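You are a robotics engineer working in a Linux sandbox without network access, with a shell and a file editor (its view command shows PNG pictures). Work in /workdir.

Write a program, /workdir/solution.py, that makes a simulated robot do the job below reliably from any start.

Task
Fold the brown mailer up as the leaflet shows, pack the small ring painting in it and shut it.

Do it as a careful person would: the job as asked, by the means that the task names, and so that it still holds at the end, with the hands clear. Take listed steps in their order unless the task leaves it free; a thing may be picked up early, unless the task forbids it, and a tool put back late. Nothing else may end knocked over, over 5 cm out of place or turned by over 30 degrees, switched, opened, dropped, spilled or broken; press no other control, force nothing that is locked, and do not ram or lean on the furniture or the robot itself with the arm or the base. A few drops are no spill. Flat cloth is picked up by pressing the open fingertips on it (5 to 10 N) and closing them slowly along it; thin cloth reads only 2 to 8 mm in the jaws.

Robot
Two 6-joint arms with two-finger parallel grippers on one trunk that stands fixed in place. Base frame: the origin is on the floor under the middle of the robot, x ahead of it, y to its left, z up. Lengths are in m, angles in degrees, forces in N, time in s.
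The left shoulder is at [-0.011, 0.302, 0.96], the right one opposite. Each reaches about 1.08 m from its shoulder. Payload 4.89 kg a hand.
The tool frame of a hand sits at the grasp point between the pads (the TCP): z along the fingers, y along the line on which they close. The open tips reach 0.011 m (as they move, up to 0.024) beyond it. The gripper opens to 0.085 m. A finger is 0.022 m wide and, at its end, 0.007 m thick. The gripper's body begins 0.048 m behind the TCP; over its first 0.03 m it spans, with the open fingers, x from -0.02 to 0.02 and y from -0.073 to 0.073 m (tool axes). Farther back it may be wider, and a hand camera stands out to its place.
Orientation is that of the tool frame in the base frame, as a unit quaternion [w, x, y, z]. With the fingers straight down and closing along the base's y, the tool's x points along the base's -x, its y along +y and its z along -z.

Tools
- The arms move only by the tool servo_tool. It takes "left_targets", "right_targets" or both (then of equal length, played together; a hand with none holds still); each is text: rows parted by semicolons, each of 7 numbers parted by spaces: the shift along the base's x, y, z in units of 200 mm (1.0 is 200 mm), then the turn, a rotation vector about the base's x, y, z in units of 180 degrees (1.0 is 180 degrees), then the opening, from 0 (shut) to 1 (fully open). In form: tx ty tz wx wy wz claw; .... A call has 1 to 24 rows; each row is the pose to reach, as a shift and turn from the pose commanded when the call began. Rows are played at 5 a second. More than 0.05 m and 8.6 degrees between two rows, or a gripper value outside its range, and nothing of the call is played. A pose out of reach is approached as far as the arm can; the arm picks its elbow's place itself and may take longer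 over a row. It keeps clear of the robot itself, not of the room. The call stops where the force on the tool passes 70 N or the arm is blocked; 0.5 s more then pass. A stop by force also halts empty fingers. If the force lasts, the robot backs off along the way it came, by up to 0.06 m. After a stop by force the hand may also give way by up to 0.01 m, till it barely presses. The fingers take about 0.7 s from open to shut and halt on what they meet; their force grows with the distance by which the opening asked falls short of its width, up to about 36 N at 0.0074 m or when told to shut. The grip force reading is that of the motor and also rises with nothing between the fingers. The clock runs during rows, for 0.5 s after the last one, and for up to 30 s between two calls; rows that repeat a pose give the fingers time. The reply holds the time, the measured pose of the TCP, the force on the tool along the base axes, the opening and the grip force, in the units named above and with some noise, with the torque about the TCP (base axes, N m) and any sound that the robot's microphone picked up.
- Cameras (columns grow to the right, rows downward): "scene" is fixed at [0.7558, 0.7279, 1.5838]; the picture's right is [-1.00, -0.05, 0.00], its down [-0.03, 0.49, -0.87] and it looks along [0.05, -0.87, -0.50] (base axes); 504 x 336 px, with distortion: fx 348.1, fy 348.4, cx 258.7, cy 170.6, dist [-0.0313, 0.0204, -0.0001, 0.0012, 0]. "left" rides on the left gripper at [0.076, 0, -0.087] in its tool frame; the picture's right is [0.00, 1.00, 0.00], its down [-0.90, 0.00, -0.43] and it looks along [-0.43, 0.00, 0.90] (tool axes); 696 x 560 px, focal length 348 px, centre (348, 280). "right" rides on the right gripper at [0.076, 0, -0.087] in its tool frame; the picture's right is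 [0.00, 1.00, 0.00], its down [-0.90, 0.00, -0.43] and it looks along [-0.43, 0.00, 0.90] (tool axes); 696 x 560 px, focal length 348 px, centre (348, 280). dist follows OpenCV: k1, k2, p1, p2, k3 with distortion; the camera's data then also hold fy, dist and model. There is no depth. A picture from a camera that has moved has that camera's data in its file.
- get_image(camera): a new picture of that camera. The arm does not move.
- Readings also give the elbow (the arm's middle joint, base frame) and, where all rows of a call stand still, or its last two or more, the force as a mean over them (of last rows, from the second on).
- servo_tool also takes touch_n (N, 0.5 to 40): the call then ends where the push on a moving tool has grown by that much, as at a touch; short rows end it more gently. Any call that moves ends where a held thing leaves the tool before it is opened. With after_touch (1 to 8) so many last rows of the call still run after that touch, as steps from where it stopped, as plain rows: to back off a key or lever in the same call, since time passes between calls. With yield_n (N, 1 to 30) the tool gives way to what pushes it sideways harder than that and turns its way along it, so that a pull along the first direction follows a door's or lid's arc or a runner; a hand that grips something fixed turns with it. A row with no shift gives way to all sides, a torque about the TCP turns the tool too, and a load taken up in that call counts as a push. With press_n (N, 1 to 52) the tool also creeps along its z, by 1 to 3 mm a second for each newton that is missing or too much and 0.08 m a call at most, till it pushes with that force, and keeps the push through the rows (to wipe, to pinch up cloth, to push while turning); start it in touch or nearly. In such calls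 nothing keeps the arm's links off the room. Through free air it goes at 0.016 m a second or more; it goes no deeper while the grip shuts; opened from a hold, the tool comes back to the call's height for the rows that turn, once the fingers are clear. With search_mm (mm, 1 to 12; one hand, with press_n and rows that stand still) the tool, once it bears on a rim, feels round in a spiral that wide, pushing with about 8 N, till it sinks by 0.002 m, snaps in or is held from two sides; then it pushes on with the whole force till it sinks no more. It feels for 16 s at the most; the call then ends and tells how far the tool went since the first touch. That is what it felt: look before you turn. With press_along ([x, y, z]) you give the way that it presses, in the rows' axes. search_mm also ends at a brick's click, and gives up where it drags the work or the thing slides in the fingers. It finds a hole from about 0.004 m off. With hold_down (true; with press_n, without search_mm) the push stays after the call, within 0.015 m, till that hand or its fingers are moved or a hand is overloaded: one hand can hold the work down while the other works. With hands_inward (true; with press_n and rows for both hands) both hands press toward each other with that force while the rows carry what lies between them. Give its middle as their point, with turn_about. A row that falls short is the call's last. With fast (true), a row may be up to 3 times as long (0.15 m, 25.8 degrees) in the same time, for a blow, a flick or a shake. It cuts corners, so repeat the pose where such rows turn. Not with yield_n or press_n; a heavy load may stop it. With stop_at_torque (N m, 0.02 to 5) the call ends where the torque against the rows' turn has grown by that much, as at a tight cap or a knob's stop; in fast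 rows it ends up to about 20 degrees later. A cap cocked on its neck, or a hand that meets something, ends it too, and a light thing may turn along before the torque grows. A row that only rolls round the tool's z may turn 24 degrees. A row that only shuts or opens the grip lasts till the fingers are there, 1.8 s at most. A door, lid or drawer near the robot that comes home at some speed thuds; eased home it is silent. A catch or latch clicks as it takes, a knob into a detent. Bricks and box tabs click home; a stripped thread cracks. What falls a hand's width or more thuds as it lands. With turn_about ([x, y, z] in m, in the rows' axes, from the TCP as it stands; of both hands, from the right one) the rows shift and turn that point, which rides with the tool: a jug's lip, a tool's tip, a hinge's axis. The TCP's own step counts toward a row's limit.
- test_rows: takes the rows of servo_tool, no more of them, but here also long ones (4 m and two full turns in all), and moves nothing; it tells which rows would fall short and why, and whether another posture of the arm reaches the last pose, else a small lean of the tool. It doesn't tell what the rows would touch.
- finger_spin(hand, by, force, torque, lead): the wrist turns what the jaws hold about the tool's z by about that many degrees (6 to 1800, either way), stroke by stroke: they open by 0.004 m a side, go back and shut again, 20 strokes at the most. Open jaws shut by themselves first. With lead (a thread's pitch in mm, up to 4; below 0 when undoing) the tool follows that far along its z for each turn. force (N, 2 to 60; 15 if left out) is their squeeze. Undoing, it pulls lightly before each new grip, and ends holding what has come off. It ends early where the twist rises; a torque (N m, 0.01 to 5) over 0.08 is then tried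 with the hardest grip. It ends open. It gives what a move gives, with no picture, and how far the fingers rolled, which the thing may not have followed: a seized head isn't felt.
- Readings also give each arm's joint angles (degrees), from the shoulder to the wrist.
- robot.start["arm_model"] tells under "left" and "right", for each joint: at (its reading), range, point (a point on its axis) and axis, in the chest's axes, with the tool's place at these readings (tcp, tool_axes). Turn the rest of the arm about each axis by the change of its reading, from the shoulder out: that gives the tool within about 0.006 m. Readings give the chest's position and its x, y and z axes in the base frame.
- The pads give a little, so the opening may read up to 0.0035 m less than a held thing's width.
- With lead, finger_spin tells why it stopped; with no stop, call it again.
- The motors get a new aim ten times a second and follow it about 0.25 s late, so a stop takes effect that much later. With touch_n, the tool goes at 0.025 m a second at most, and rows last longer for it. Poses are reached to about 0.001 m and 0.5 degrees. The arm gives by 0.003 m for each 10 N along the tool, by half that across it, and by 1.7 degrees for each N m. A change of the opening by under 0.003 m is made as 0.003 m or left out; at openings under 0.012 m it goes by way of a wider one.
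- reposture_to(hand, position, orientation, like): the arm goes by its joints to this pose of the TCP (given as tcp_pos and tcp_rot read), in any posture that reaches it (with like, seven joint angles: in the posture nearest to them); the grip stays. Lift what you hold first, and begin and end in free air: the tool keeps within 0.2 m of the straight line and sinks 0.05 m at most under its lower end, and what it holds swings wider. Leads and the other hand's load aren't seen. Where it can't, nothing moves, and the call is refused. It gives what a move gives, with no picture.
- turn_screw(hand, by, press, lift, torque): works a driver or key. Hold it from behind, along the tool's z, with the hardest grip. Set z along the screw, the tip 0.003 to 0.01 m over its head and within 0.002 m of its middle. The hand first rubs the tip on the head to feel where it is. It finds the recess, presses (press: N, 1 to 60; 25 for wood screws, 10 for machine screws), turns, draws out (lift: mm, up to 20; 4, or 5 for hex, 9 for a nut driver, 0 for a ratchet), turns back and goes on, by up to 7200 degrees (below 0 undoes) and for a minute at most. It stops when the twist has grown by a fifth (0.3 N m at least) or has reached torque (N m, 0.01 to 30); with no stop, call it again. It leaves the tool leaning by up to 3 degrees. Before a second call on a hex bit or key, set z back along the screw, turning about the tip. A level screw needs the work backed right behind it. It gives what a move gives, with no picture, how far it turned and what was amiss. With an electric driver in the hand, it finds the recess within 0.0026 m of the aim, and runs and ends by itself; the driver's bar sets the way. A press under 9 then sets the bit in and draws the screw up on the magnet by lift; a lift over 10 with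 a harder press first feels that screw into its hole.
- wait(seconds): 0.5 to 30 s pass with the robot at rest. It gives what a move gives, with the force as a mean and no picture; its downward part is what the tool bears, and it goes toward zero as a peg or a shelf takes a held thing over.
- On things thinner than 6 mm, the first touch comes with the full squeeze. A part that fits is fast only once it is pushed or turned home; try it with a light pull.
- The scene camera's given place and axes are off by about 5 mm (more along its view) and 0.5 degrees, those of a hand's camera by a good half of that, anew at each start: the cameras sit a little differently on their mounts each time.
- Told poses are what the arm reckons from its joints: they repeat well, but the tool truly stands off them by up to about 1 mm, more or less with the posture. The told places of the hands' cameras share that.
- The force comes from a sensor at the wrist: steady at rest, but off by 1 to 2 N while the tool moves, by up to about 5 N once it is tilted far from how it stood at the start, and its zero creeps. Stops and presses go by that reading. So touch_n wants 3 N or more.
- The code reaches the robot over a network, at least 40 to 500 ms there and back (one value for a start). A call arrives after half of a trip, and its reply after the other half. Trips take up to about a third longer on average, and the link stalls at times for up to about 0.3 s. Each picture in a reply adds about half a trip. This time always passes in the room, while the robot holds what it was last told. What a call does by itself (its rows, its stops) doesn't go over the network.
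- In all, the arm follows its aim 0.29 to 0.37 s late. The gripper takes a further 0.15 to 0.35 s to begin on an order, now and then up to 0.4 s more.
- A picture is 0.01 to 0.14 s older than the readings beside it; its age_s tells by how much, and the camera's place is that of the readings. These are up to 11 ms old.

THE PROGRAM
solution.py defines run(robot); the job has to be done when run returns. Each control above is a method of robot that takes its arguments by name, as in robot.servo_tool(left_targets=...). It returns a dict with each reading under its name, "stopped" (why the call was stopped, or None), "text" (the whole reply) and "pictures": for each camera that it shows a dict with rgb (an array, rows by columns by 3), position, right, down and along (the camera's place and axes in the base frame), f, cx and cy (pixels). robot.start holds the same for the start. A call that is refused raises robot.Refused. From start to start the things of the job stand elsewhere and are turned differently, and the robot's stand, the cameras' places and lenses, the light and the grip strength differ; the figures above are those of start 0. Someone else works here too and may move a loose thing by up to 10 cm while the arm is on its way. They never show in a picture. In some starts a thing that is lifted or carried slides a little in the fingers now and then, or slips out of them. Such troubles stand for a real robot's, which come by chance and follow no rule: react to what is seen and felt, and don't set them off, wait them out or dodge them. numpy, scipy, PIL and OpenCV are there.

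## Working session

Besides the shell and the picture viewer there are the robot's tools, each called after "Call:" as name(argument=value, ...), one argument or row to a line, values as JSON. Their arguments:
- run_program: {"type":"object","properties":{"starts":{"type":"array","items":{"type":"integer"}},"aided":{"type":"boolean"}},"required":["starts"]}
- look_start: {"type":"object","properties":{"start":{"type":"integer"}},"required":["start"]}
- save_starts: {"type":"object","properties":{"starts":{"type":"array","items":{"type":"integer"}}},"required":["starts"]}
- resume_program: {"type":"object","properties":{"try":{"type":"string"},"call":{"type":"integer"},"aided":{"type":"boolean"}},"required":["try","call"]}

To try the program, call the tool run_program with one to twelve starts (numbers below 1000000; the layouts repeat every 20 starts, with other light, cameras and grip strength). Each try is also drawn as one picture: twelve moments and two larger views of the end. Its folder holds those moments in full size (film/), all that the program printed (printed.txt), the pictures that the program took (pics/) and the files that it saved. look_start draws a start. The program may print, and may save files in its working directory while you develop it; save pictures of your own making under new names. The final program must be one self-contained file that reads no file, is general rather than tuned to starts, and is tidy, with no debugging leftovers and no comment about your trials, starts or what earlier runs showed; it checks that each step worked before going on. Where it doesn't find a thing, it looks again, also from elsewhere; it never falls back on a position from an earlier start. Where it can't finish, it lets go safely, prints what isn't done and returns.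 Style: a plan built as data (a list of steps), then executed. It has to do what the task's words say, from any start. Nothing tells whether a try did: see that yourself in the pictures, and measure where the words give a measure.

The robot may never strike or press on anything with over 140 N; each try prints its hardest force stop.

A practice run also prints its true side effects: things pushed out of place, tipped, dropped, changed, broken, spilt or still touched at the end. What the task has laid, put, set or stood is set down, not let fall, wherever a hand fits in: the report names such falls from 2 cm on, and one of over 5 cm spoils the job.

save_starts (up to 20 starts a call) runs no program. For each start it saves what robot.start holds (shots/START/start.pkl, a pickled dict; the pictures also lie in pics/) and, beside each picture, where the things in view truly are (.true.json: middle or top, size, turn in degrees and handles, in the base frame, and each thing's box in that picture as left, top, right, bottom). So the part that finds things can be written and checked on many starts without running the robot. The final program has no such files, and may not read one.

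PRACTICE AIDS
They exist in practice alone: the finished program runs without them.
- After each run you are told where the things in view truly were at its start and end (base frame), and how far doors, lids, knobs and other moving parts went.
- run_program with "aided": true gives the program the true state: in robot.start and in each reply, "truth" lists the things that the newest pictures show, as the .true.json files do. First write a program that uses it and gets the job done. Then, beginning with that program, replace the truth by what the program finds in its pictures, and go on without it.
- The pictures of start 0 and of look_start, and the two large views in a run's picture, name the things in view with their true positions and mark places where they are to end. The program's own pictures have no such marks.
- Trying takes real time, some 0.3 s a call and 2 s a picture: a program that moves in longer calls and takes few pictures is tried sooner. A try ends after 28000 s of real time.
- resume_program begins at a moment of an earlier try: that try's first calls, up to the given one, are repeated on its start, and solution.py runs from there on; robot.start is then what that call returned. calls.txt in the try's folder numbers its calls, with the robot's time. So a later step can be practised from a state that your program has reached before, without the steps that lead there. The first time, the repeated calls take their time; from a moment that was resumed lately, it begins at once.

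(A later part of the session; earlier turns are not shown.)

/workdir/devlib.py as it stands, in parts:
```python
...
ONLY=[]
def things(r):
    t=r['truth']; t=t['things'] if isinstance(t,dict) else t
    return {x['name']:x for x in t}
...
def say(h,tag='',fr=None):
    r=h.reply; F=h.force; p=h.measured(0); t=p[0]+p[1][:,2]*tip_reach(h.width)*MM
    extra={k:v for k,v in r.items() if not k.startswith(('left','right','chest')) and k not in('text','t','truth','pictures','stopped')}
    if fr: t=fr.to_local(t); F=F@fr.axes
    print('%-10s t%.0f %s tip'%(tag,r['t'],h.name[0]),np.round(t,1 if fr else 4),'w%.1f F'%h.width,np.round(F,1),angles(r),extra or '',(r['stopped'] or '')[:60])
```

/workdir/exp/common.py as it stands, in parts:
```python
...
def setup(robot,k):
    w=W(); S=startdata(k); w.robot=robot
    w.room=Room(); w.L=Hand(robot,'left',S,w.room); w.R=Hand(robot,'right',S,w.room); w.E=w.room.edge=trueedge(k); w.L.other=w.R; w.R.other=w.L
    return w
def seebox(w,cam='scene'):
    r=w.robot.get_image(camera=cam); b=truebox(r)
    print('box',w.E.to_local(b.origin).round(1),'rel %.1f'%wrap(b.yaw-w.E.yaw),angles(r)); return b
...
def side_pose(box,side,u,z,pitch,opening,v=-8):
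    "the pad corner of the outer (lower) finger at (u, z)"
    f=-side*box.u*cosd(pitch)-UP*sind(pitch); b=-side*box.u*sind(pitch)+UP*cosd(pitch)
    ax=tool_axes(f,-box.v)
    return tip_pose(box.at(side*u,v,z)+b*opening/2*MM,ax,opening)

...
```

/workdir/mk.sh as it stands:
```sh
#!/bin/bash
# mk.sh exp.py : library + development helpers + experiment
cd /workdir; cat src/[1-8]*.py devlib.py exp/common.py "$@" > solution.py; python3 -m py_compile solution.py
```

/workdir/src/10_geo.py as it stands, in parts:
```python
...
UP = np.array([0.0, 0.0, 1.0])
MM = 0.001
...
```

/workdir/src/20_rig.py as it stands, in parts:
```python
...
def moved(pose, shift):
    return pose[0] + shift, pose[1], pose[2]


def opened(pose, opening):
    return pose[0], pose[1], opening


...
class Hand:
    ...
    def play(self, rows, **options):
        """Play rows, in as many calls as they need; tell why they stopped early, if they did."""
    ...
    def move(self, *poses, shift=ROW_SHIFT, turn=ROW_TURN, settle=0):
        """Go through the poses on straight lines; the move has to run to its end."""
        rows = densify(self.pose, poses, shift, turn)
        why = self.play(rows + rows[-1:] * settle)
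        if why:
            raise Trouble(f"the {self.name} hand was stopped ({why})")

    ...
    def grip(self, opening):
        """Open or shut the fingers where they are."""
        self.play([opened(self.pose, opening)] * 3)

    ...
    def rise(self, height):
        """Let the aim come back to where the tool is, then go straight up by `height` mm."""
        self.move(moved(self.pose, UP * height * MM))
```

View /workdir/v/leaf.png

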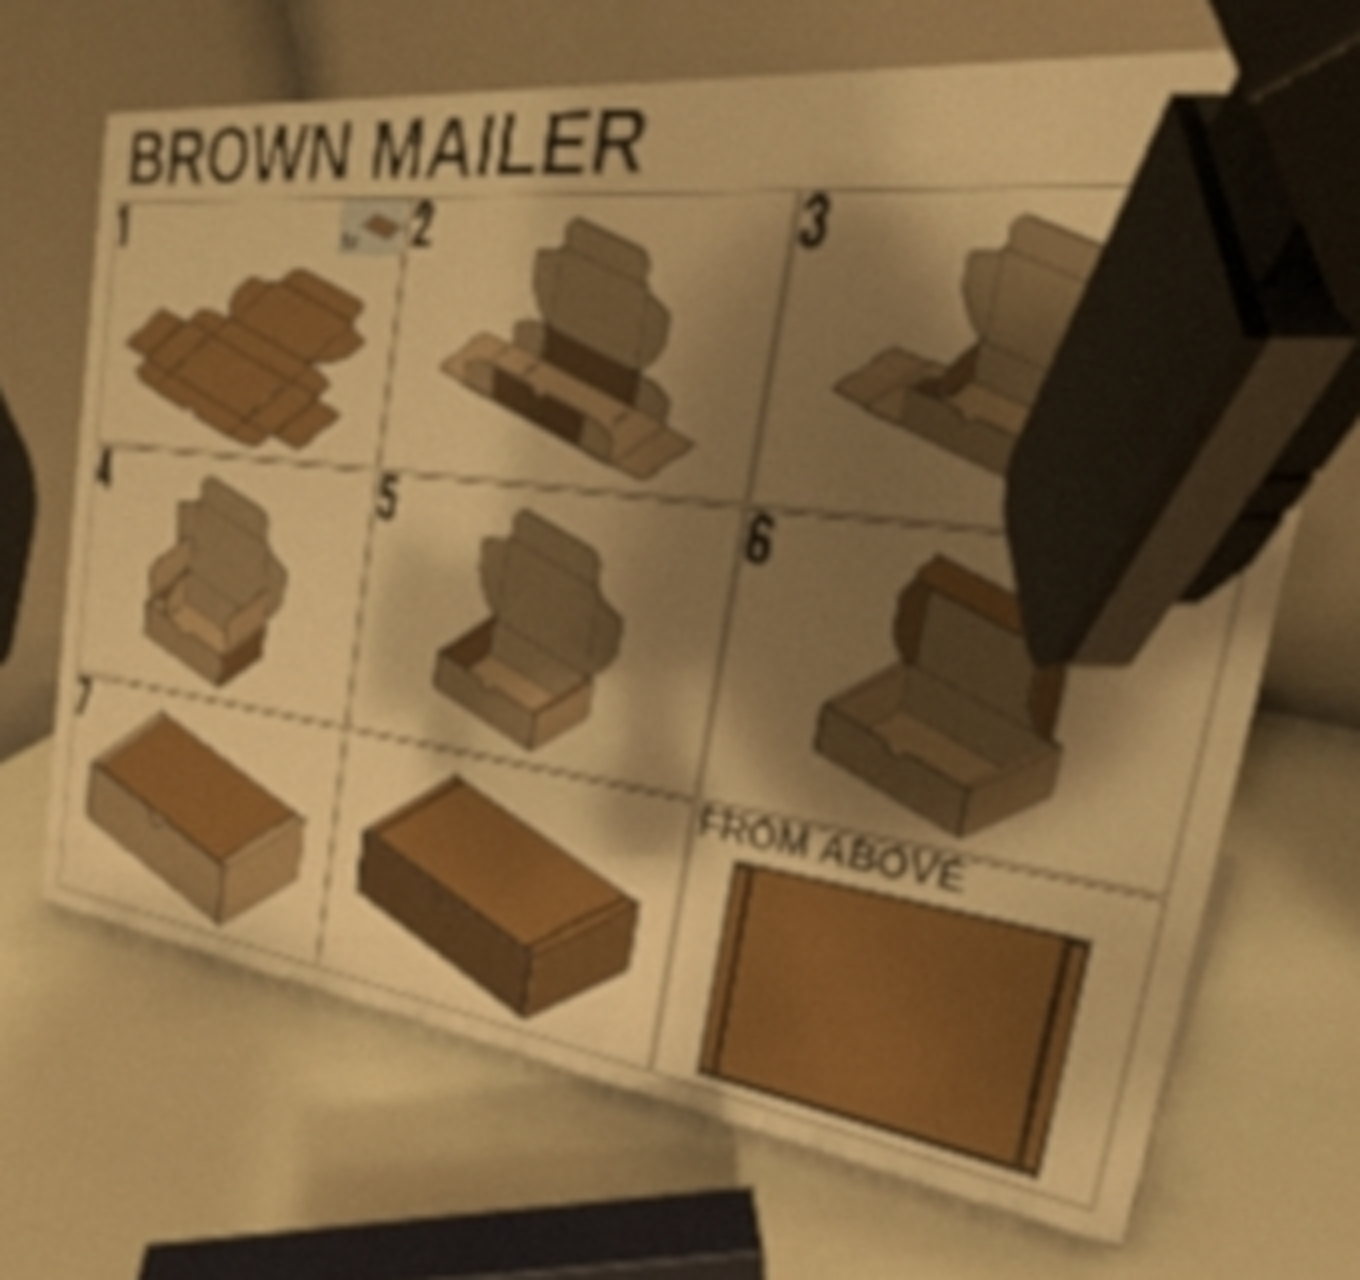

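```bash
cd /workdir; for r in 031 032 037; do echo "#### $r"; cat runs/${r}_start2/printed.txt | cut -c1-330; done; tail -25 runs/031_start2/calls.txt | cut -c1-200; cat coll.py
```

```text
#### 031
box [-1.8 96.7  0. ] rel -89.4 back 88, front 91, L back ear 109, L front ear 104, lid -10, R outer -2 ([0.691, -0.22, 0.912], 135.0, 0)
ear top    t150 l tip [62.4 27.4 12.8] w0.0 F [ 1.8  0.9 -0.7] back 88, front 91, L back ear 108, L front ear 104, lid -11, R back ear 145, R outer -2 ([0.692, -0.22, 0.913], 135.0, 0)  
ear out    t154 l tip [186.7  27.5  12.9] w0.0 F [ 0.7  1.4 -0.7] back 88, front 91, L back ear 108, L front ear 104, lid -11, R back ear 81, R outer -2 ([0.691, -0.22, 0.912], 135.0, 0)  
ear top    t160 l tip [ 62.1 -26.7  13.5] w0.0 F [ 2.2  1.8 -0.6] back 88, front 92, L back ear 107, L front ear 100, lid -11, R back ear 81, R front ear 151, R outer -2 ([0.689, -0.221, 0.912], 137.0, 0)  
ear out    t164 l tip [187.2 -26.5  13.4] w0.0 F [ 0.8  1.3 -0.5] back 89, front 92, L back ear 107, L front ear 100, lid -12, R front ear 85, R outer -2 ([0.689, -0.221, 0.912], 137.0, 0)  
box [ 0.5 95.5  0. ] rel -87.6 back 89, front 92, L back ear 107, L front ear 100, lid -12, R back ear 81, R front ear 85, R outer -2 ([0.689, -0.221, 0.912], 137.0, 0)
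under      t168 l tip [134.4  -9.  -24.4] w0.0 F [ 2.   1.8 -0.7] back 90, front 92, L back ear 108, L front ear 100, lid -12, R back ear 81, R front ear 85, R outer 3 ([0.689, -0.221, 0.912], 137.0, 0)  
outer      t171 l tip [94.4 -8.8 42. ] w0.0 F [ 3.7  1.4 -0.4] back 89, front 92, L back ear 109, L front ear 101, lid -12, R back ear 90, R front ear 90, R outer 88 ([0.689, -0.221, 0.914], 137.0, 1)  
half       t174 l tip [79.2 -8.9 55.8] w46.2 F [ 3.3 -0.3  1.8] back 90, front 92, L back ear 109, L front ear 101, lid -13, R back ear 90, R front ear 90, R inner 12, R outer 90, R top 51 ([0.69, -0.221, 0.912], 136.0, 0)  
3/4        t176 l tip [73.8 -8.7 49.8] w47.4 F [ 2.1 -0.4  3.3] back 90, front 92, L back ear 109, L front ear 101, lid -13, R back ear 90, R front ear 90, R inner 21, R outer 90, R top 69 ([0.69, -0.221, 0.912], 136.0, 0)  
vertical   t178 l tip [73.  -8.6 42.3] w47.7 F [1.6 0.8 5.4] back 90, front 92, L back ear 109, L front ear 101, lid -13, R back ear 90, R front ear 90, R inner 41, R outer 90, R top 71 ([0.69, -0.221, 0.912], 136.0, 0)  
box [ 0.2 96.1  0. ] rel -88.2 back 90, front 92, L back ear 109, L front ear 101, R back ear 90, R front ear 90, R inner 41, R outer 90, R top 71 ([0.69, -0.221, 0.912], 136.0, 0)
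down       t180 l tip [71.6 -8.6 17.2] w44.8 F [-0.6  0.3  1.9] back 90, front 92, L back ear 109, L front ear 101, R back ear 90, R front ear 90, R inner 38, R outer 90, R top 98 ([0.69, -0.221, 0.912], 136.0, 0)  
box [ 0.4 96.3  0. ] rel -88.3 back 90, front 92, L back ear 109, L front ear 101, lid -13, R back ear 90, R front ear 90, R inner 38, R outer 90, R top 98 ([0.69, -0.221, 0.912], 136.0, 0)
closing    t184 l tip [82.4 -8.7 16.9] w24.4 F [-1.7 -0.1  2.6] back 90, front 92, L back ear 109, L front ear 101, lid -13, R back ear 90, R front ear 90, R inner 60, R outer 90, R top 99 ([0.689, -0.221, 0.912], 136.0, 0)  
box [ 0.5 96.1  0. ] rel -88.3 back 90, front 92, L back ear 109, L front ear 101, lid -13, R back ear 90, R front ear 90, R inner 60, R outer 90, R top 99 ([0.689, -0.221, 0.912], 136.0, 0)
closing    t185 l tip [86.3 -7.4 16.9] w19.6 F [-6.5  0.6  2.6] back 90, front 91, L back ear 107, L front ear 98, lid -12, R back ear 90, R front ear 90, R inner 79, R outer 89, R top 86 ([0.688, -0.221, 0.912], 137.0, 0)  
closed     t188 l tip [89.1 -7.3 17.7] w14.1 F [-6.3  1.5  2.8] back 90, front 92, L back ear 107, L front ear 98, lid -12, R back ear 90, R front ear 90, R inner 102, R outer 89, R top 72 ([0.688, -0.221, 0.912], 137.0, 0)  
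box [ 1.2 94.8  0. ] rel -87.5 back 90, front 92, L back ear 107, L front ear 98, lid -12, R back ear 90, R front ear 90, R inner 102, R outer 89, R top 72 ([0.688, -0.221, 0.912], 137.0, 0)
opened     t190 l tip [89.3 -7.3 18.3] w30.3 F [-0.9  0.1  0.6] back 90, front 92, L back ear 107, L front ear 98, R back ear 90, R front ear 90, R inner 104, R outer 90, R top 70 ([0.688, -0.221, 0.913], 137.0, 0)  
box [ 1.4 94.7  0. ] rel -87.4 back 90, front 92, L back ear 107, L front ear 98, R back ear 90, R front ear 90, R inner 104, R outer 90, R top 71 ([0.688, -0.221, 0.913], 137.0, 0)
#### 032
box [ 1.2 94.8  0. ] rel -87.5 back 90, front 92, L back ear 107, L front ear 98, lid -12, R back ear 90, R front ear 90, R inner 102, R outer 89, R top 72 ([0.688, -0.221, 0.912], 137.0, 0)
closing    t190 l tip [90.2 -8.4 17.7] w9.2 F [-0.8  0.9  4.8] back 90, front 92, L back ear 107, L front ear 98, lid -12, R back ear 90, R front ear 90, R inner 110, R outer 90, R top 70 ([0.688, -0.221, 0.912], 137.0, 0)  
7.5
closing    t192 l tip [90.2 -8.4 17.7] w9.2 F [0.  1.5 5.3] back 90, front 92, L back ear 107, L front ear 98, lid -12, R back ear 90, R front ear 90, R inner 110, R outer 90, R top 70 ([0.688, -0.221, 0.912], 137.0, 0)  
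17.0
closing    t193 l tip [90.2 -8.4 17.7] w9.2 F [0.  1.6 5.2] back 90, front 92, L back ear 107, L front ear 98, lid -12, R back ear 90, R front ear 90, R inner 110, R outer 90, R top 70 ([0.688, -0.221, 0.912], 137.0, 0)  
17.3
box [ 1.4 95.   0. ] rel -87.6 back 90, front 92, L back ear 107, L front ear 98, lid -12, R back ear 90, R front ear 90, R inner 110, R outer 90, R top 70 ([0.688, -0.221, 0.912], 137.0, 0)
down       t195 l tip [90.2 -8.5 17.7] w9.2 F [ 1.   1.6 12.2] back 90, front 92, L back ear 107, L front ear 98, R back ear 90, R front ear 90, R inner 110, R outer 90, R top 70 ([0.688, -0.221, 0.912], 137.0, 0)  
box [ 1.4 95.   0. ] rel -87.6 back 90, front 92, L back ear 107, L front ear 98, R back ear 90, R front ear 90, R inner 110, R outer 90, R top 70 ([0.688, -0.221, 0.912], 137.0, 0)
opened     t198 l tip [90.6 -8.4 18.8] w30.3 F [-0.9  0.2  0.5] back 90, front 92, L back ear 107, L front ear 98, R back ear 90, R front ear 90, R inner 109, R outer 90, R top 70 ([0.688, -0.221, 0.913], 137.0, 0)  
box [ 1.4 95.   0. ] rel -87.6 back 90, front 92, L back ear 107, L front ear 98, R back ear 90, R front ear 90, R inner 109, R outer 90, R top 70 ([0.688, -0.221, 0.913], 137.0, 0)
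#### 037
box [ 1.4 95.   0. ] rel -87.6 back 90, front 92, R back ear 90, R front ear 90, R inner 108, R outer 90, R top 70 ([0.688, -0.221, 0.912], 137.0, 0)
ease       t217 r tip [-74.3  -1.   47.7] w77.3 F [ 0.3 -2.2 15.9] back 90, front 92, R back ear 90, R front ear 90, R inner 108, R outer 90, R top 70 ([0.688, -0.221, 0.912], 137.0, 0)  
[ 0.2805 -2.2026 15.9   ] [-0.3, -0.4, 3.6]
ease       t218 r tip [-74.4  -1.   47.7] w77.0 F [-0.4  0.1 13.2] back 90, front 92, R back ear 90, R front ear 90, R inner 108, R outer 90, R top 70 ([0.688, -0.221, 0.912], 137.0, 0)  
[-0.351   0.0824 13.2   ] [-0.3, -0.1, 3.6]
ease       t220 r tip [-74.5   0.   48.4] w79.9 F [-0.7 -0.3 10.9] back 86, front 92, R back ear 90, R front ear 90, R inner 108, R outer 90, R top 70 ([0.688, -0.221, 0.912], 137.0, 0)  
[-0.7161 -0.2592 10.9   ] [-0.7, -0.3, 3.8]
ease       t222 r tip [-74.4  -0.   48.5] w79.9 F [-1.  -0.2  9.7] back 86, front 92, R back ear 90, R front ear 90, R inner 108, R outer 90, R top 70 ([0.688, -0.221, 0.912], 137.0, 0)  
[-0.9988 -0.2498  9.7   ] [-0.8, -0.4, 3.5]
ease       t223 r tip [-74.4   0.   48.6] w79.5 F [-0.7 -0.1  8.1] back 86, front 92, R back ear 90, R front ear 90, R inner 108, R outer 90, R top 70 ([0.688, -0.221, 0.912], 137.0, 0)  
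[-0.7114 -0.1178  8.1   ] [-0.8, 0.0, 3.7]
ease       t224 r tip [-74.4  -0.1  48.9] w79.2 F [-0.6  0.2  5.7] back 86, front 92, R back ear 90, R front ear 90, R inner 108, R outer 90, R top 70 ([0.688, -0.221, 0.912], 137.0, 0)  
[-0.5607  0.1601  5.7   ] [-0.7, -0.2, 3.6]
ease       t226 r tip [-74.2  -0.5  50.4] w84.4 F [-0.3 -0.4  2.3] back 85, front 92, R back ear 90, R front ear 90, R inner 108, R outer 90, R top 70 ([0.687, -0.223, 0.912], 136.0, 0)  
[-0.2968 -0.4146  2.3   ] [-0.4, -0.5, 3.9]
ease       t227 r tip [-74.2  -0.7  51.1] w84.0 F [-0.7 -0.3  1.6] back 85, front 92, R back ear 90, R front ear 90, R inner 108, R outer 90, R top 70 ([0.687, -0.223, 0.912], 136.0, 0)  
[-0.7161 -0.2592  1.6   ] [0.2, -0.1, 4.2]
ease       t228 r tip [-74.2  -0.9  51.7] w84.0 F [-0.7 -0.3  1.3] back 85, front 92, R back ear 90, R front ear 90, R inner 108, R outer 90, R top 70 ([0.687, -0.223, 0.912], 136.0, 0)  
[-0.7161 -0.2592  1.3   ] [-0.2, -0.4, 4.0]
press      t230 l tip [88.4 -8.2 58.1] w0.0 F [0.  0.3 7.1] back 85, front 92, R back ear 90, R front ear 90, R inner 108, R outer 90, R top 71 ([0.687, -0.223, 0.912], 135.0, 0)  
press      t231 l tip [88.4 -8.1 57.9] w0.0 F [ 1.3  0.4 10.3] back 85, front 92, R back ear 90, R front ear 90, R inner 108, R outer 90, R top 71 ([0.687, -0.223, 0.912], 135.0, 0)  
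press      t232 l tip [88.2 -8.2 57.8] w0.0 F [ 1.4  0.4 13.8] back 85, front 92, R back ear 90, R front ear 90, R inner 107, R outer 90, R top 71 ([0.687, -0.223, 0.912], 135.0, 0)  
box [ 3.6 96.1  0. ] rel -89.3 back 85, front 92, R back ear 90, R front ear 90, R inner 107, R outer 90, R top 71 ([0.687, -0.223, 0.912], 135.0, 0)
70 150.0 s servo_tool
71 152.7 s wait
72 154.4 s servo_tool
73 156.3 s servo_tool
74 160.0 s servo_tool
75 162.7 s wait
76 164.2 s servo_tool
77 164.5 s get_image
78 168.5 s servo_tool
79 171.4 s servo_tool
80 174.1 s servo_tool
81 175.6 s servo_tool
82 177.7 s servo_tool
83 178.0 s get_image
84 180.3 s servo_tool
85 180.6 s get_image
86 182.3 s servo_tool
87 183.5 s servo_tool
88 183.7 s get_image
89 185.3 s servo_tool
90 187.5 s servo_tool
91 187.7 s get_image
92 190.2 s servo_tool
93 191.5 s servo_tool
94 191.8 s get_image
from lib import *
def gboxes(w):
    t=tip_reach(w); h=w/2; k=61+12*w/85; B=[]
    for s in (1,-1):
        for nm,x,y0,y1,z0,z1 in [('tip',11,h,h+7,t-19,t),('holder',11,h,h+12.5,t-38,t-19),('kn1',15,h,h+20,t-42,t-34),('kn2',19.5,h*0.8,h+30,t-56,t-42),('kn3',19.5,h*0.5,(h+30+k)/2,-52,t-56),('kn4',19.5,0,k,-78,-52),('kn5',19.5,0,50,-95,-78)]:
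            B.append((nm,np.array([-x,min(s*y0,s*y1),min(z0,z1)]),np.array([x,max(s*y0,s*y1),max(z0,z1)])))
    B+=[('palm',np.array([-30,-30,-100]),np.array([30,30,-48])),('body',np.array([-35,-35,-220]),np.array([35,35,-95])),('cam',np.array([35,-22,-115]),np.array([94,22,-81])),('box2',np.array([-57,-20,-135]),np.array([-35,20,-95]))]
    return B
def card(angles,step=4):
    out={}
    for n,(R,t) in fold(angles).items():
        poly=np.array(PANELS[n][3],np.float32); lo,hi=poly.min(0),poly.max(0)
        g=[(u,v) for u in np.arange(lo[0],hi[0],step) for v in np.arange(lo[1],hi[1],step) if cv2.pointPolygonTest(poly,(float(u),float(v)),False)>=0]
        for a,b in zip(poly,np.roll(poly,-1,0)):
            g+=[tuple(a+(b-a)*s) for s in np.linspace(0,1,int(np.linalg.norm(b-a)/2)+2)]
        g=np.array(g); out[n]=np.c_[g,np.full(len(g),1.5)]@R.T+t
    return out
def gaps(box,pose,C,below=6,skip=()):
    res=[]
    for n,P in C.items():
        if n in skip: continue
        q=(box.to_base(P)-pose[0])@pose[1]/MM; best=(1e9,'')
        for nm,lo,hi in gboxes(pose[2]):
            d=np.maximum(lo-q,q-hi); dist=np.linalg.norm(np.maximum(d,0),axis=1)+np.minimum(d.max(1),0)-1.5
            best=min(best,(dist.min(),nm))
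        if best[0]<below: res.append('%s/%s %.0f'%(n if isinstance(n,str) else n[0]+'%+d'%n[1],best[1],best[0]))
    return res
```

```bash
cd /workdir; cat > exp/e28.py <<'EOF'
def run(robot):
    ONLY.append("right"); w=setup(robot,2); E=w.E; L=w.L; R=w.R; side=1
    box=seebox(w,'left'); L.pose=opened(L.pose,25); R.pose=opened(R.pose,74)
    for i in range(3):
        R.move(opened(moved(R.pose,UP*0.5*MM),74+3.1*(i+1)),settle=1); say(R,'ease',box)
        T=things(R.reply); print(T['brown mailer front wall']['now'],T['brown mailer back wall']['now'])
        if T['brown mailer front wall']['now']<89.5: break
    for o in (19,13,6):
        L.play([opened(L.pose,o)]*2); say(L,'closing',box)
    seebox(w,'left')
    L.move(moved(L.pose,-UP*2*MM),settle=1); say(L,'down',box)
    L.grip(30); say(L,'opened',box); L.rise(70); seebox(w,'left')
EOF
./mk.sh exp/e28.py
```

```text
(no output)
```

Call:
resume_program(
  try="031_start2",
  call=87,
  aided=true,
)

```text
start 2: the program ran to its end; ended at 200 s after 11 calls; force stops 0; side effects: art box left back ear is still touched; art box lid is still touched; picture: runs/038_start2/film.png
truly, at the start (base frame, m): brown mailer middle [0.745, -0.301, 0.913], turned -132.0 degrees; small ring painting middle [0.99, -0.064, 0.967], turned -8.0 degrees; brown mailer inside top [0.748, -0.304, 0.914], turned -132.0 degrees; brown mailer right front ear middle [0.602, -0.329, 0.913], turned to -0.0 degrees (shut 90.0, open 0.0); brown mailer right inner wall middle [0.625, -0.434, 0.913], turned to 0.0 degrees (shut 90.0, open 0.0); brown mailer right wall top middle [0.645, -0.412, 0.913], turned to -0.0 degrees (shut 90.0, open 0.0); brown mailer right outer wall middle [0.665, -0.39, 0.913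], turned to -0.0 degrees (shut 90.0, open 0.0)
truly, at the end (base frame, m): brown mailer middle [0.688, -0.223, 0.913], turned 136.0 degrees; brown mailer inside top [0.685, -0.226, 0.914], turned 136.0 degrees; brown mailer right inner wall middle [0.615, -0.153, 0.973], turned to 42.3 degrees (shut 90.0, open 0.0); brown mailer left front ear middle [0.784, -0.262, 0.941], turned to 76.7 degrees (shut 90.0, open 0.0); brown mailer left back ear middle [0.721, -0.306, 0.939], turned to 107.8 degrees (shut 90.0, open 0.0); brown mailer left outer wall middle [0.774, -0.307, 0.913], turned to 0.8 degrees (shut 90.0, open 0.0); brown mailer right wall top middle [0.598, -0.136, 0.957], turned to 57.4 degrees (shut 90.0, open 0.0); brown mailer right front ear middle [0.648, -0.132, 0.941], turned to 85.1 degrees (shut 90.0, open 0.0); brown mailer right lid wing middle [0.562, -0.208, 1.026], turned to 0.3 degrees (shut 90.0, open 0.0); brown mailer right outer wall middle [0.609, -0.147, 0.933], turned to 51.2 degrees (shut 90.0, open 0.0); brown mailer right back ear middle [0.597, -0.185, 0.939], turned to 85.2 degrees (shut 90.0, open 0.0); brown mailer left wall top middle [0.795, -0.328, 0.913], turned to 0.5 degrees (shut 90.0, open 0.0); brown mailer left lid wing middle [0.707, -0.349, 1.026], turned to 0.0 degrees (shut 90.0, open 0.0); brown mailer front wall middle [0.733, -0.176, 0.938], turned to 81.6 degrees (shut 90.0, open 0.0); brown mailer back wall middle [0.644, -0.268, 0.939], turned to 87.8 degrees (shut 90.0, open 0.0); brown mailer left inner wall middle [0.816, -0.348, 0.914], turned to 0.1 degrees (shut 90.0, open 0.0)
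truly, parts that move: brown mailer right front ear turns from 90 (shut) to 0 (open) degrees: -0 at the start, -1.1 to 151.1 on the way, 85.1 at the end; brown mailer right inner wall turns from 90 (shut) to 0 (open) degrees: 0 at the start, -0.9 to 72.6 on the way, 42.3 at the end; brown mailer right wall top turns from 90 (shut) to 0 (open) degrees: -0 at the start, -1.2 to 98.7 on the way, 57.4 at the end; brown mailer right outer wall turns from 90 (shut) to 0 (open) degrees: -0 at the start, -1.7 to 90.5 on the way, 51.2 at the end; brown mailer left back ear turns from 90 (shut) to 0 (open) degrees: 108.6 at the start, 107 to 108.9 on the way, 107.8 at the end; brown mailer left front ear turns from 90 (shut) to 0 (open) degrees: 104.3 at the start, 76.7 to 104.3 on the way, 76.7 at the end; brown mailer left outer wall turns from 90 (shut) to 0 (open) degrees: -0 at the start, -0 to 1.1 on the way, 0.8 at the end; brown mailer left lid wing turns from 90 (shut) to 0 (open) degrees: 0 at the start, 0 to 0 on the way, 0 at the end
box [ 0.5 96.1  0. ] rel -88.3 back 90, front 92, R back ear 90, R front ear 90, R inner 60, R outer 90, R top 99 ([0.689, -0.221, 0.912], 136.0, 0)
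ease       t186 r tip [-73.6  -0.8  47.3] w80.7 F [-1.1 -0.3 13.1] back 87, front 91, R back ear 90, R front ear 90, R inner 61, R outer 89, R top 98 ([0.689, -0.221, 0.912], 136.0, 0)  
91.0 87.2
ease       t189 r tip [-73.9  -0.7  48. ] w83.3 F [-1.8 -1.3 11.4] back 87, front 86, R back ear 90, R front ear 89, R inner 61, R outer 89, R top 98 ([0.689, -0.223, 0.912], 135.0, 0)  
86.4 87.4
closing    t191 l tip [83.1 -7.3 16.8] w23.3 F [-0.1  0.1  3. ] back 87, front 86, R back ear 89, R front ear 89, R inner 65, R outer 89, R top 95 ([0.689, -0.223, 0.912], 135.0, 0)  
closing    t192 l tip [83.4 -7.1 16.5] w21.8 F [1.2 0.1 2.6] back 87, front 85, R back ear 90, R front ear 89, R inner 70, R outer 89, R top 91 ([0.689, -0.223, 0.912], 135.0, 0)  
closing    t194 l tip [83.4 -7.1 16.5] w21.8 F [2.1 0.1 2.6] back 87, front 85, R back ear 90, R front ear 89, R inner 71, R outer 89, R top 91 ([0.689, -0.223, 0.912], 135.0, 0)  
box [ 2.3 97.1  0. ] rel -89.2 back 87, front 85, R back ear 90, R front ear 89, R inner 72, R outer 89, R top 90 ([0.689, -0.223, 0.912], 135.0, 0)
down       t196 l tip [83.4 -7.1 16.5] w21.8 F [ 4.4 -0.9  5.8] back 87, front 85, R back ear 90, R front ear 90, R inner 73, R outer 89, R top 90 ([0.689, -0.223, 0.912], 135.0, 0)  
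opened     t198 l tip [83.7 -6.7 17.7] w30.0 F [-0.2  0.   1.3] back 87, front 84, R back ear 89, R front ear 89, R inner 71, R outer 88, R top 86 ([0.689, -0.223, 0.912], 135.0, 0)  
box [ 2.8 96.4  0. ] rel -88.6 back 88, front 82, R back ear 85, R front ear 85, R inner 42, R outer 51, R top 57 ([0.688, -0.223, 0.913], 136.0, 0)
```

```bash
cd /workdir; cat > exp/e29.py <<'EOF'
def walls(r):
    T=things(r); return T['brown mailer front wall']['now'],T['brown mailer back wall']['now']
def run(robot):
    ONLY.append("right"); w=setup(robot,2); E=w.E; L=w.L; R=w.R; side=1
    box=seebox(w,'left'); L.pose=opened(L.pose,45); R.pose=opened(R.pose,74)
    for i in range(14):
        R.move(moved(R.pose,UP*(1.5 if i<3 else 0.6)*MM),settle=2); say(R,'ease',box); print(walls(R.reply))
        if max(walls(R.reply))<89.7: break
    p=L.pose
    L.play([opened(p,o) for o in (38,31,25)]); say(L,'closing',box)
    L.play([opened(moved(p,UP*z*MM),o) for z,o in ((1,21),(2,17),(3,13),(3.5,9),(3.5,6),(3.5,6))]); say(L,'closing',box)
    seebox(w,'left')
    for i in range(3):
        L.move(moved(L.pose,-UP*2*MM),settle=1); say(L,'down',box)
    L.grip(30); say(L,'opened',box); L.rise(70); seebox(w,'left')
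EOF
./mk.sh exp/e29.py
```

```text
(no output)
```

Call:
resume_program(
  try="031_start2",
  call=84,
  aided=true,
)

```text
start 2: the program ran to its end; ended at 210 s after 20 calls; force stops 0; side effects: art box right side is still touched; art box right inner is still touched; art box front is still touched; picture: runs/039_start2/film.png
truly, at the start (base frame, m): brown mailer middle [0.745, -0.301, 0.913], turned -132.0 degrees; small ring painting middle [0.99, -0.064, 0.967], turned -8.0 degrees; brown mailer inside top [0.748, -0.304, 0.914], turned -132.0 degrees; brown mailer right front ear middle [0.602, -0.329, 0.913], turned to -0.0 degrees (shut 90.0, open 0.0); brown mailer right inner wall middle [0.625, -0.434, 0.913], turned to 0.0 degrees (shut 90.0, open 0.0); brown mailer right wall top middle [0.645, -0.412, 0.913], turned to -0.0 degrees (shut 90.0, open 0.0); brown mailer right outer wall middle [0.665, -0.39, 0.913], turned to -0.0 degrees (shut 90.0, open 0.0)
truly, at the end (base frame, m): brown mailer middle [0.696, -0.219, 0.954], turned 138.0 degrees; brown mailer inside top [0.693, -0.222, 0.954], turned 138.0 degrees; brown mailer right wall top middle [0.63, -0.172, 1.023], turned to 76.3 degrees (shut 90.0, open 0.0); brown mailer right inner wall middle [0.643, -0.179, 1.001], turned to 68.8 degrees (shut 90.0, open 0.0); brown mailer right outer wall middle [0.627, -0.163, 0.997], turned to 87.4 degrees (shut 90.0, open 0.0); brown mailer right front ear middle [0.656, -0.14, 1.004], turned to 89.1 degrees (shut 90.0, open 0.0); brown mailer left back ear middle [0.74, -0.316, 0.956], turned to 77.6 degrees (shut 90.0, open 0.0); brown mailer left front ear middle [0.792, -0.262, 0.969], turned to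 76.6 degrees (shut 90.0, open 0.0); brown mailer left outer wall middle [0.783, -0.298, 0.932], turned to 2.9 degrees (shut 90.0, open 0.0); brown mailer left wall top middle [0.805, -0.318, 0.928], turned to 1.0 degrees (shut 90.0, open 0.0); brown mailer back wall middle [0.652, -0.271, 0.968], turned to 83.6 degrees (shut 90.0, open 0.0); brown mailer front wall middle [0.74, -0.18, 0.99], turned to 83.6 degrees (shut 90.0, open 0.0); brown mailer left lid wing middle [0.72, -0.368, 1.032], turned to 0.0 degrees (shut 90.0, open 0.0); brown mailer left inner wall middle [0.826, -0.338, 0.925], turned to 0.7 degrees (shut 90.0, open 0.0); brown mailer lid middle [0.647, -0.301, 1.049], turned to -1.1 degrees (shut 90.0, open 0.0); wide side unit top drawer middle [1.012, -0.094, 0.751], slid to 0.0 (shut 0.0, open 0.4)
truly, parts that move: brown mailer right front ear turns from 90 (shut) to 0 (open) degrees: -0 at the start, -1.1 to 151.1 on the way, 89.1 at the end; brown mailer right inner wall turns from 90 (shut) to 0 (open) degrees: 0 at the start, -0.9 to 84.3 on the way, 68.8 at the end; brown mailer right wall top turns from 90 (shut) to 0 (open) degrees: -0 at the start, -1.2 to 99.1 on the way, 76.3 at the end; brown mailer right outer wall turns from 90 (shut) to 0 (open) degrees: -0 at the start, -1.7 to 90.5 on the way, 87.4 at the end; brown mailer left back ear turns from 90 (shut) to 0 (open) degrees: 108.6 at the start, 77.6 to 115.4 on the way, 77.6 at the end; brown mailer left front ear turns from 90 (shut) to 0 (open) degrees: 104.3 at the start, 76.6 to 104.3 on the way, 76.6 at the end; brown mailer left outer wall turns from 90 (shut) to 0 (open) degrees: -0 at the start, -0 to 2.9 on the way, 2.9 at the end; brown mailer left lid wing turns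 from 90 (shut) to 0 (open) degrees: 0 at the start, 0 to 0 on the way, 0 at the end
, R back ear 90, R front ear 90, R inner 38, R outer 90, R top 98 ([0.69, -0.221, 0.912], 136.0, 0)  
(91.0, 89.1)
ease       t189 r tip [-73.4  -0.   49. ] w76.2 F [-2.5  0.2  8.8] back 88, front 91, R back ear 90, R front ear 90, R inner 38, R outer 90, R top 98 ([0.69, -0.221, 0.912], 136.0, 0)  
(90.9, 88.1)
ease       t190 r tip [-73.4  -0.   49. ] w76.2 F [-2.5  0.2  8.6] back 88, front 91, R back ear 90, R front ear 90, R inner 38, R outer 90, R top 98 ([0.69, -0.221, 0.912], 136.0, 0)  
(90.9, 88.1)
ease       t192 r tip [-73.4  -0.   49.3] w76.2 F [-1.3  0.3  8.1] back 88, front 90, R back ear 90, R front ear 90, R inner 38, R outer 90, R top 98 ([0.69, -0.221, 0.912], 136.0, 0)  
(90.5, 87.8)
ease       t193 r tip [-73.4  -0.1  49.5] w76.2 F [-1.3  0.3  7.9] back 88, front 90, R back ear 90, R front ear 90, R inner 38, R outer 90, R top 98 ([0.69, -0.221, 0.912], 136.0, 0)  
(90.4, 87.7)
ease       t195 r tip [-73.6   0.2  50. ] w75.9 F [-1.4  0.4  6.8] back 87, front 90, R back ear 90, R front ear 90, R inner 38, R outer 90, R top 98 ([0.69, -0.221, 0.912], 136.0, 0)  
(89.6, 87.0)
closing    t198 l tip [72.8 -8.  15.8] w25.9 F [ 2.5 -0.1  3. ] back 88, front 90, R back ear 90, R front ear 90, R inner 58, R outer 90, R top 99 ([0.695, -0.229, 0.912], 135.0, 0)  
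closing    t201 l tip [71.9 -8.6 18.5] w20.7 F [-0.5  0.8  1.3] back 85, front 85, R back ear 89, R front ear 89, R inner 76, R outer 89, R top 88 ([0.698, -0.23, 0.914], 136.0, 1)  
box [  0.7 108.8   0. ] rel -88.8 back 85, front 85, R back ear 89, R front ear 89, R inner 76, R outer 89, R top 88 ([0.698, -0.23, 0.914], 136.0, 1)
down       t202 l tip [71.9 -8.4 17.3] w20.0 F [0.4 0.8 2.3] back 85, front 85, R back ear 89, R front ear 89, R inner 80, R outer 89, R top 85 ([0.699, -0.231, 0.913], 136.0, 0)  
down       t204 l tip [71.2 -8.2 16.6] w19.6 F [1.8 1.  5.8] back 84, front 84, R back ear 89, R front ear 89, R inner 82, R outer 89, R top 84 ([0.7, -0.231, 0.912], 136.0, 0)  
down       t205 l tip [71.3 -8.3 16.5] w18.9 F [2.1 0.7 8.6] back 84, front 84, R back ear 89, R front ear 89, R inner 84, R outer 89, R top 82 ([0.7, -0.231, 0.912], 136.0, 0)  
opened     t208 l tip [71.2 -8.3 17.6] w30.0 F [-0.5  0.2  1.7] back 84, front 84, R back ear 89, R front ear 89, R inner 79, R outer 88, R top 78 ([0.699, -0.23, 0.912], 136.0, 0)  
box [-6.  98.9  0. ] rel -86.8 back 84, front 84, R back ear 89, R front ear 89, R inner 69, R outer 87, R top 76 ([0.696, -0.219, 0.954], 138.0, 15)
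```

```bash
cd /workdir; cut -c1-110 runs/039_start2/printed.txt | head -24; tail -24 runs/039_start2/calls.txt
```

```text
box [ 0.4 96.3  0. ] rel -88.3 back 90, front 92, R back ear 90, R front ear 90, R inner 38, R outer 90, R top
ease       t182 r tip [-73.3  -0.8  48. ] w77.3 F [-1.5 -1.3 15.8] back 90, front 92, R back ear 90, R front e
(91.5, 89.5)
ease       t184 r tip [-73.3  -0.7  48.2] w77.0 F [-1.  -0.6 13.6] back 90, front 91, R back ear 90, R front e
(91.4, 89.5)
ease       t186 r tip [-73.5  -0.9  48.6] w77.0 F [-0.9  0.1 10.1] back 89, front 91, R back ear 90, R front e
(91.0, 89.1)
ease       t187 r tip [-73.5  -0.9  48.7] w77.0 F [-1.  0. 10.] back 89, front 91, R back ear 90, R front ear 
(91.0, 89.1)
ease       t189 r tip [-73.4  -0.   49. ] w76.2 F [-2.5  0.2  8.8] back 88, front 91, R back ear 90, R front e
(90.9, 88.1)
ease       t190 r tip [-73.4  -0.   49. ] w76.2 F [-2.5  0.2  8.6] back 88, front 91, R back ear 90, R front e
(90.9, 88.1)
ease       t192 r tip [-73.4  -0.   49.3] w76.2 F [-1.3  0.3  8.1] back 88, front 90, R back ear 90, R front e
(90.5, 87.8)
ease       t193 r tip [-73.4  -0.1  49.5] w76.2 F [-1.3  0.3  7.9] back 88, front 90, R back ear 90, R front e
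(90.4, 87.7)
ease       t195 r tip [-73.6   0.2  50. ] w75.9 F [-1.4  0.4  6.8] back 87, front 90, R back ear 90, R front e
(89.6, 87.0)
closing    t198 l tip [72.8 -8.  15.8] w25.9 F [ 2.5 -0.1  3. ] back 88, front 90, R back ear 90, R front ear 
closing    t201 l tip [71.9 -8.6 18.5] w20.7 F [-0.5  0.8  1.3] back 85, front 85, R back ear 89, R front ear 
box [  0.7 108.8   0. ] rel -88.8 back 85, front 85, R back ear 89, R front ear 89, R inner 76, R outer 89, R 
down       t202 l tip [71.9 -8.4 17.3] w20.0 F [0.4 0.8 2.3] back 85, front 85, R back ear 89, R front ear 89,
down       t204 l tip [71.2 -8.2 16.6] w19.6 F [1.8 1.  5.8] back 84, front 84, R back ear 89, R front ear 89,
81 175.6 s servo_tool
82 177.7 s servo_tool
83 178.0 s get_image
84 180.3 s servo_tool
85 180.6 s get_image
86 182.2 s servo_tool
87 183.8 s servo_tool
88 185.9 s servo_tool
89 187.4 s servo_tool
90 188.9 s servo_tool
91 190.4 s servo_tool
92 191.9 s servo_tool
93 193.4 s servo_tool
94 194.9 s servo_tool
95 196.7 s servo_tool
96 198.4 s servo_tool
97 200.7 s servo_tool
98 201.0 s get_image
99 202.4 s servo_tool
100 203.7 s servo_tool
101 205.0 s servo_tool
102 207.7 s servo_tool
103 209.2 s servo_tool
104 209.4 s get_image
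```

```bash
cd /workdir; cat > exp/e29.py <<'EOF'
def walls(r):
    T=things(r); return T['brown mailer front wall']['now'],T['brown mailer back wall']['now']
def run(robot):
    ONLY.append("right"); w=setup(robot,2); E=w.E; L=w.L; R=w.R; side=1
    box=seebox(w,'left'); L.pose=opened(L.pose,45); R.pose=opened(R.pose,74)
    S=lambda *a,**k: side_pose(box,side,*a,**k)
    for o,z in ((37,15),(30,11),(24,9),(19,9),(14,9.5),(9,10)):
        L.play([S(95,z,90,o)]*2); say(L,'closing',box)
    L.play([opened(L.pose,5)]*2); say(L,'closing',box)
    seebox(w,'left')
    for i in range(2):
        L.move(moved(L.pose,-UP*2*MM),settle=1); say(L,'down',box)
    L.grip(30); say(L,'opened',box); L.rise(70); seebox(w,'left')
EOF
./mk.sh exp/e29.py
```

```text
(no output)
```

Call:
resume_program(
  try="039_start2",
  call=94,
  aided=true,
)

```text
start 2: the program ran to its end; ended at 217 s after 15 calls; force stops 0; side effects: art box left back ear is still touched; art box lid is still touched; picture: runs/040_start2/film.png
truly, at the start (base frame, m): brown mailer middle [0.745, -0.301, 0.913], turned -132.0 degrees; small ring painting middle [0.99, -0.064, 0.967], turned -8.0 degrees; brown mailer inside top [0.748, -0.304, 0.914], turned -132.0 degrees; brown mailer right front ear middle [0.602, -0.329, 0.913], turned to -0.0 degrees (shut 90.0, open 0.0); brown mailer right inner wall middle [0.625, -0.434, 0.913], turned to 0.0 degrees (shut 90.0, open 0.0); brown mailer right wall top middle [0.645, -0.412, 0.913], turned to -0.0 degrees (shut 90.0, open 0.0); brown mailer right outer wall middle [0.665, -0.39, 0.913], turned to -0.0 degrees (shut 90.0, open 0.0)
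truly, at the end (base frame, m): brown mailer middle [0.689, -0.221, 0.913], turned 136.0 degrees; brown mailer inside top [0.686, -0.224, 0.914], turned 136.0 degrees; brown mailer right wall top middle [0.624, -0.158, 0.966], turned to 77.4 degrees (shut 90.0, open 0.0); brown mailer left back ear middle [0.722, -0.305, 0.94], turned to 107.8 degrees (shut 90.0, open 0.0); brown mailer left front ear middle [0.783, -0.262, 0.938], turned to 76.8 degrees (shut 90.0, open 0.0); brown mailer right inner wall middle [0.627, -0.161, 0.941], turned to 101.6 degrees (shut 90.0, open 0.0); brown mailer right outer wall middle [0.622, -0.156, 0.939], turned to 89.6 degrees (shut 90.0, open 0.0); brown mailer right front ear middle [0.649, -0.133, 0.938], turned to 89.5 degrees (shut 90.0, open 0.0); brown mailer left outer wall middle [0.776, -0.304, 0.913], turned to 0.8 degrees (shut 90.0, open 0.0); brown mailer right lid wing middle [0.566, -0.202, 1.027], turned to 0.3 degrees (shut 90.0, open 0.0); brown mailer right back ear middle [0.599, -0.185, 0.94], turned to 89.5 degrees (shut 90.0, open 0.0); brown mailer left lid wing middle [0.712, -0.343, 1.027], turned to 0.0 degrees (shut 90.0, open 0.0); brown mailer left wall top middle [0.797, -0.325, 0.913], turned to 0.5 degrees (shut 90.0, open 0.0); brown mailer front wall middle [0.732, -0.177, 0.939], turned to 89.0 degrees (shut 90.0, open 0.0); brown mailer back wall middle [0.645, -0.267, 0.939], turned to 85.9 degrees (shut 90.0, open 0.0); brown mailer lid middle [0.639, -0.273, 1.025], turned to -2.1 degrees (shut 90.0, open 0.0)
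truly, parts that move: brown mailer right front ear turns from 90 (shut) to 0 (open) degrees: -0 at the start, -0 to 89.6 on the way, 89.5 at the end; brown mailer right inner wall turns from 90 (shut) to 0 (open) degrees: 0 at the start, 0 to 108.9 on the way, 101.6 at the end; brown mailer right wall top turns from 90 (shut) to 0 (open) degrees: -0 at the start, -0 to 98.9 on the way, 77.4 at the end; brown mailer right outer wall turns from 90 (shut) to 0 (open) degrees: -0 at the start, -0 to 90 on the way, 89.6 at the end; brown mailer right back ear turns from 90 (shut) to 0 (open) degrees: 89.6 at the start, 89.4 to 89.6 on the way, 89.5 at the end; brown mailer left front ear turns from 90 (shut) to 0 (open) degrees: 101 at the start, 76.8 to 101.1 on the way, 76.8 at the end; brown mailer left back ear turns from 90 (shut) to 0 (open) degrees: 108.7 at the start, 107.5 to 108.7 on the way, 107.8 at the end; brown mailer left outer wall turns from 90 (shut) to 0 (open) degrees: 1 at the start, 0.8 to 1 on the way, 0.8 at the end
box [ 0.4 96.3  0. ] rel -88.3 back 87, front 90, R back ear 90, R front ear 90, R inner 38, R outer 90, R top 98 ([0.69, -0.221, 0.912], 136.0, 0)
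closing    t197 l tip [76.5 -8.  15.5] w36.6 F [1.7 0.4 2.8] back 87, front 90, R back ear 90, R front ear 90, R inner 46, R outer 90, R top 99 ([0.69, -0.221, 0.912], 136.0, 0)  
closing    t199 l tip [80.5 -7.7 11.8] w29.2 F [ 2.5 -0.2  5.5] back 87, front 90, R back ear 90, R front ear 90, R inner 56, R outer 90, R top 99 ([0.69, -0.221, 0.912], 136.0, 0)  
closing    t201 l tip [82.2 -8.1 10.4] w25.9 F [-1.1  0.4  5.2] back 87, front 89, R back ear 90, R front ear 90, R inner 61, R outer 89, R top 98 ([0.69, -0.221, 0.912], 136.0, 0)  
closing    t202 l tip [83.7 -7.9 10.4] w23.7 F [-3.  -0.2  4.2] back 87, front 89, R back ear 89, R front ear 90, R inner 71, R outer 89, R top 91 ([0.69, -0.221, 0.912], 136.0, 0)  
closing    t204 l tip [85.9 -7.9 10.8] w20.0 F [-3.3  0.1  3.4] back 86, front 89, R back ear 89, R front ear 90, R inner 85, R outer 89, R top 82 ([0.689, -0.221, 0.912], 136.0, 0)  
closing    t207 l tip [89.2 -7.8 11.1] w13.3 F [-2.7  1.7  5.2] back 86, front 89, R back ear 90, R front ear 90, R inner 105, R outer 90, R top 70 ([0.689, -0.221, 0.912], 136.0, 0)  
closing    t210 l tip [90.6 -8.1 10.9] w9.2 F [-0.2  1.6  3.1] back 86, front 89, R back ear 90, R front ear 90, R inner 109, R outer 90, R top 71 ([0.689, -0.221, 0.912], 136.0, 0)  
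box [ 0.4 96.   0. ] rel -88.5 back 86, front 89, R back ear 90, R front ear 90, R inner 109, R outer 90, R top 71 ([0.689, -0.221, 0.912], 136.0, 0)
down       t211 l tip [90.6 -8.1 10.9] w9.2 F [0.3 1.  7. ] back 86, front 89, R back ear 90, R front ear 90, R inner 109, R outer 90, R top 71 ([0.689, -0.221, 0.912], 136.0, 0)  
down       t213 l tip [90.5 -8.1 10.9] w9.2 F [ 0.5  1.  10.3] back 86, front 89, R back ear 90, R front ear 90, R inner 109, R outer 90, R top 71 ([0.689, -0.221, 0.912], 136.0, 0)  
opened     t215 l tip [90.6 -8.1 11.7] w30.3 F [-0.6  0.2  0.8] back 86, front 89, R back ear 90, R front ear 90, R inner 102, R outer 90, R top 77 ([0.689, -0.221, 0.913], 136.0, 0)  
box [ 0.5 95.8  0. ] rel -88.5 back 86, front 89, R back ear 90, R front ear 90, R inner 102, R outer 90, R top 77 ([0.689, -0.221, 0.913], 136.0, 0)
```

```bash
cd /workdir; tail -3 runs/040_start2/calls.txt; cat > exp/e30.py <<'EOF'
def run(robot):
    ONLY.append("right"); w=setup(robot,2); E=w.E; L=w.L; R=w.R; side=1
    box=seebox(w,'left'); L.pose=opened(L.pose,0); R.pose=opened(R.pose,74)
    S=lambda *a,**k: side_pose(box,side,*a,**k)
    L.move(S(87,66,90,0),settle=2)
    for z in (59,57,55,53,51,49,47):
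        L.move(S(87,z,90,0),settle=1); say(L,'press',box); print(L.reply['text'][-200:] if 'sound' in L.reply['text'] or 'click' in L.reply['text'] else '')
    L.rise(40); seebox(w,'left')
EOF
./mk.sh exp/e30.py
```

```text
107 215.1 s servo_tool
108 216.4 s servo_tool
109 216.6 s get_image
```

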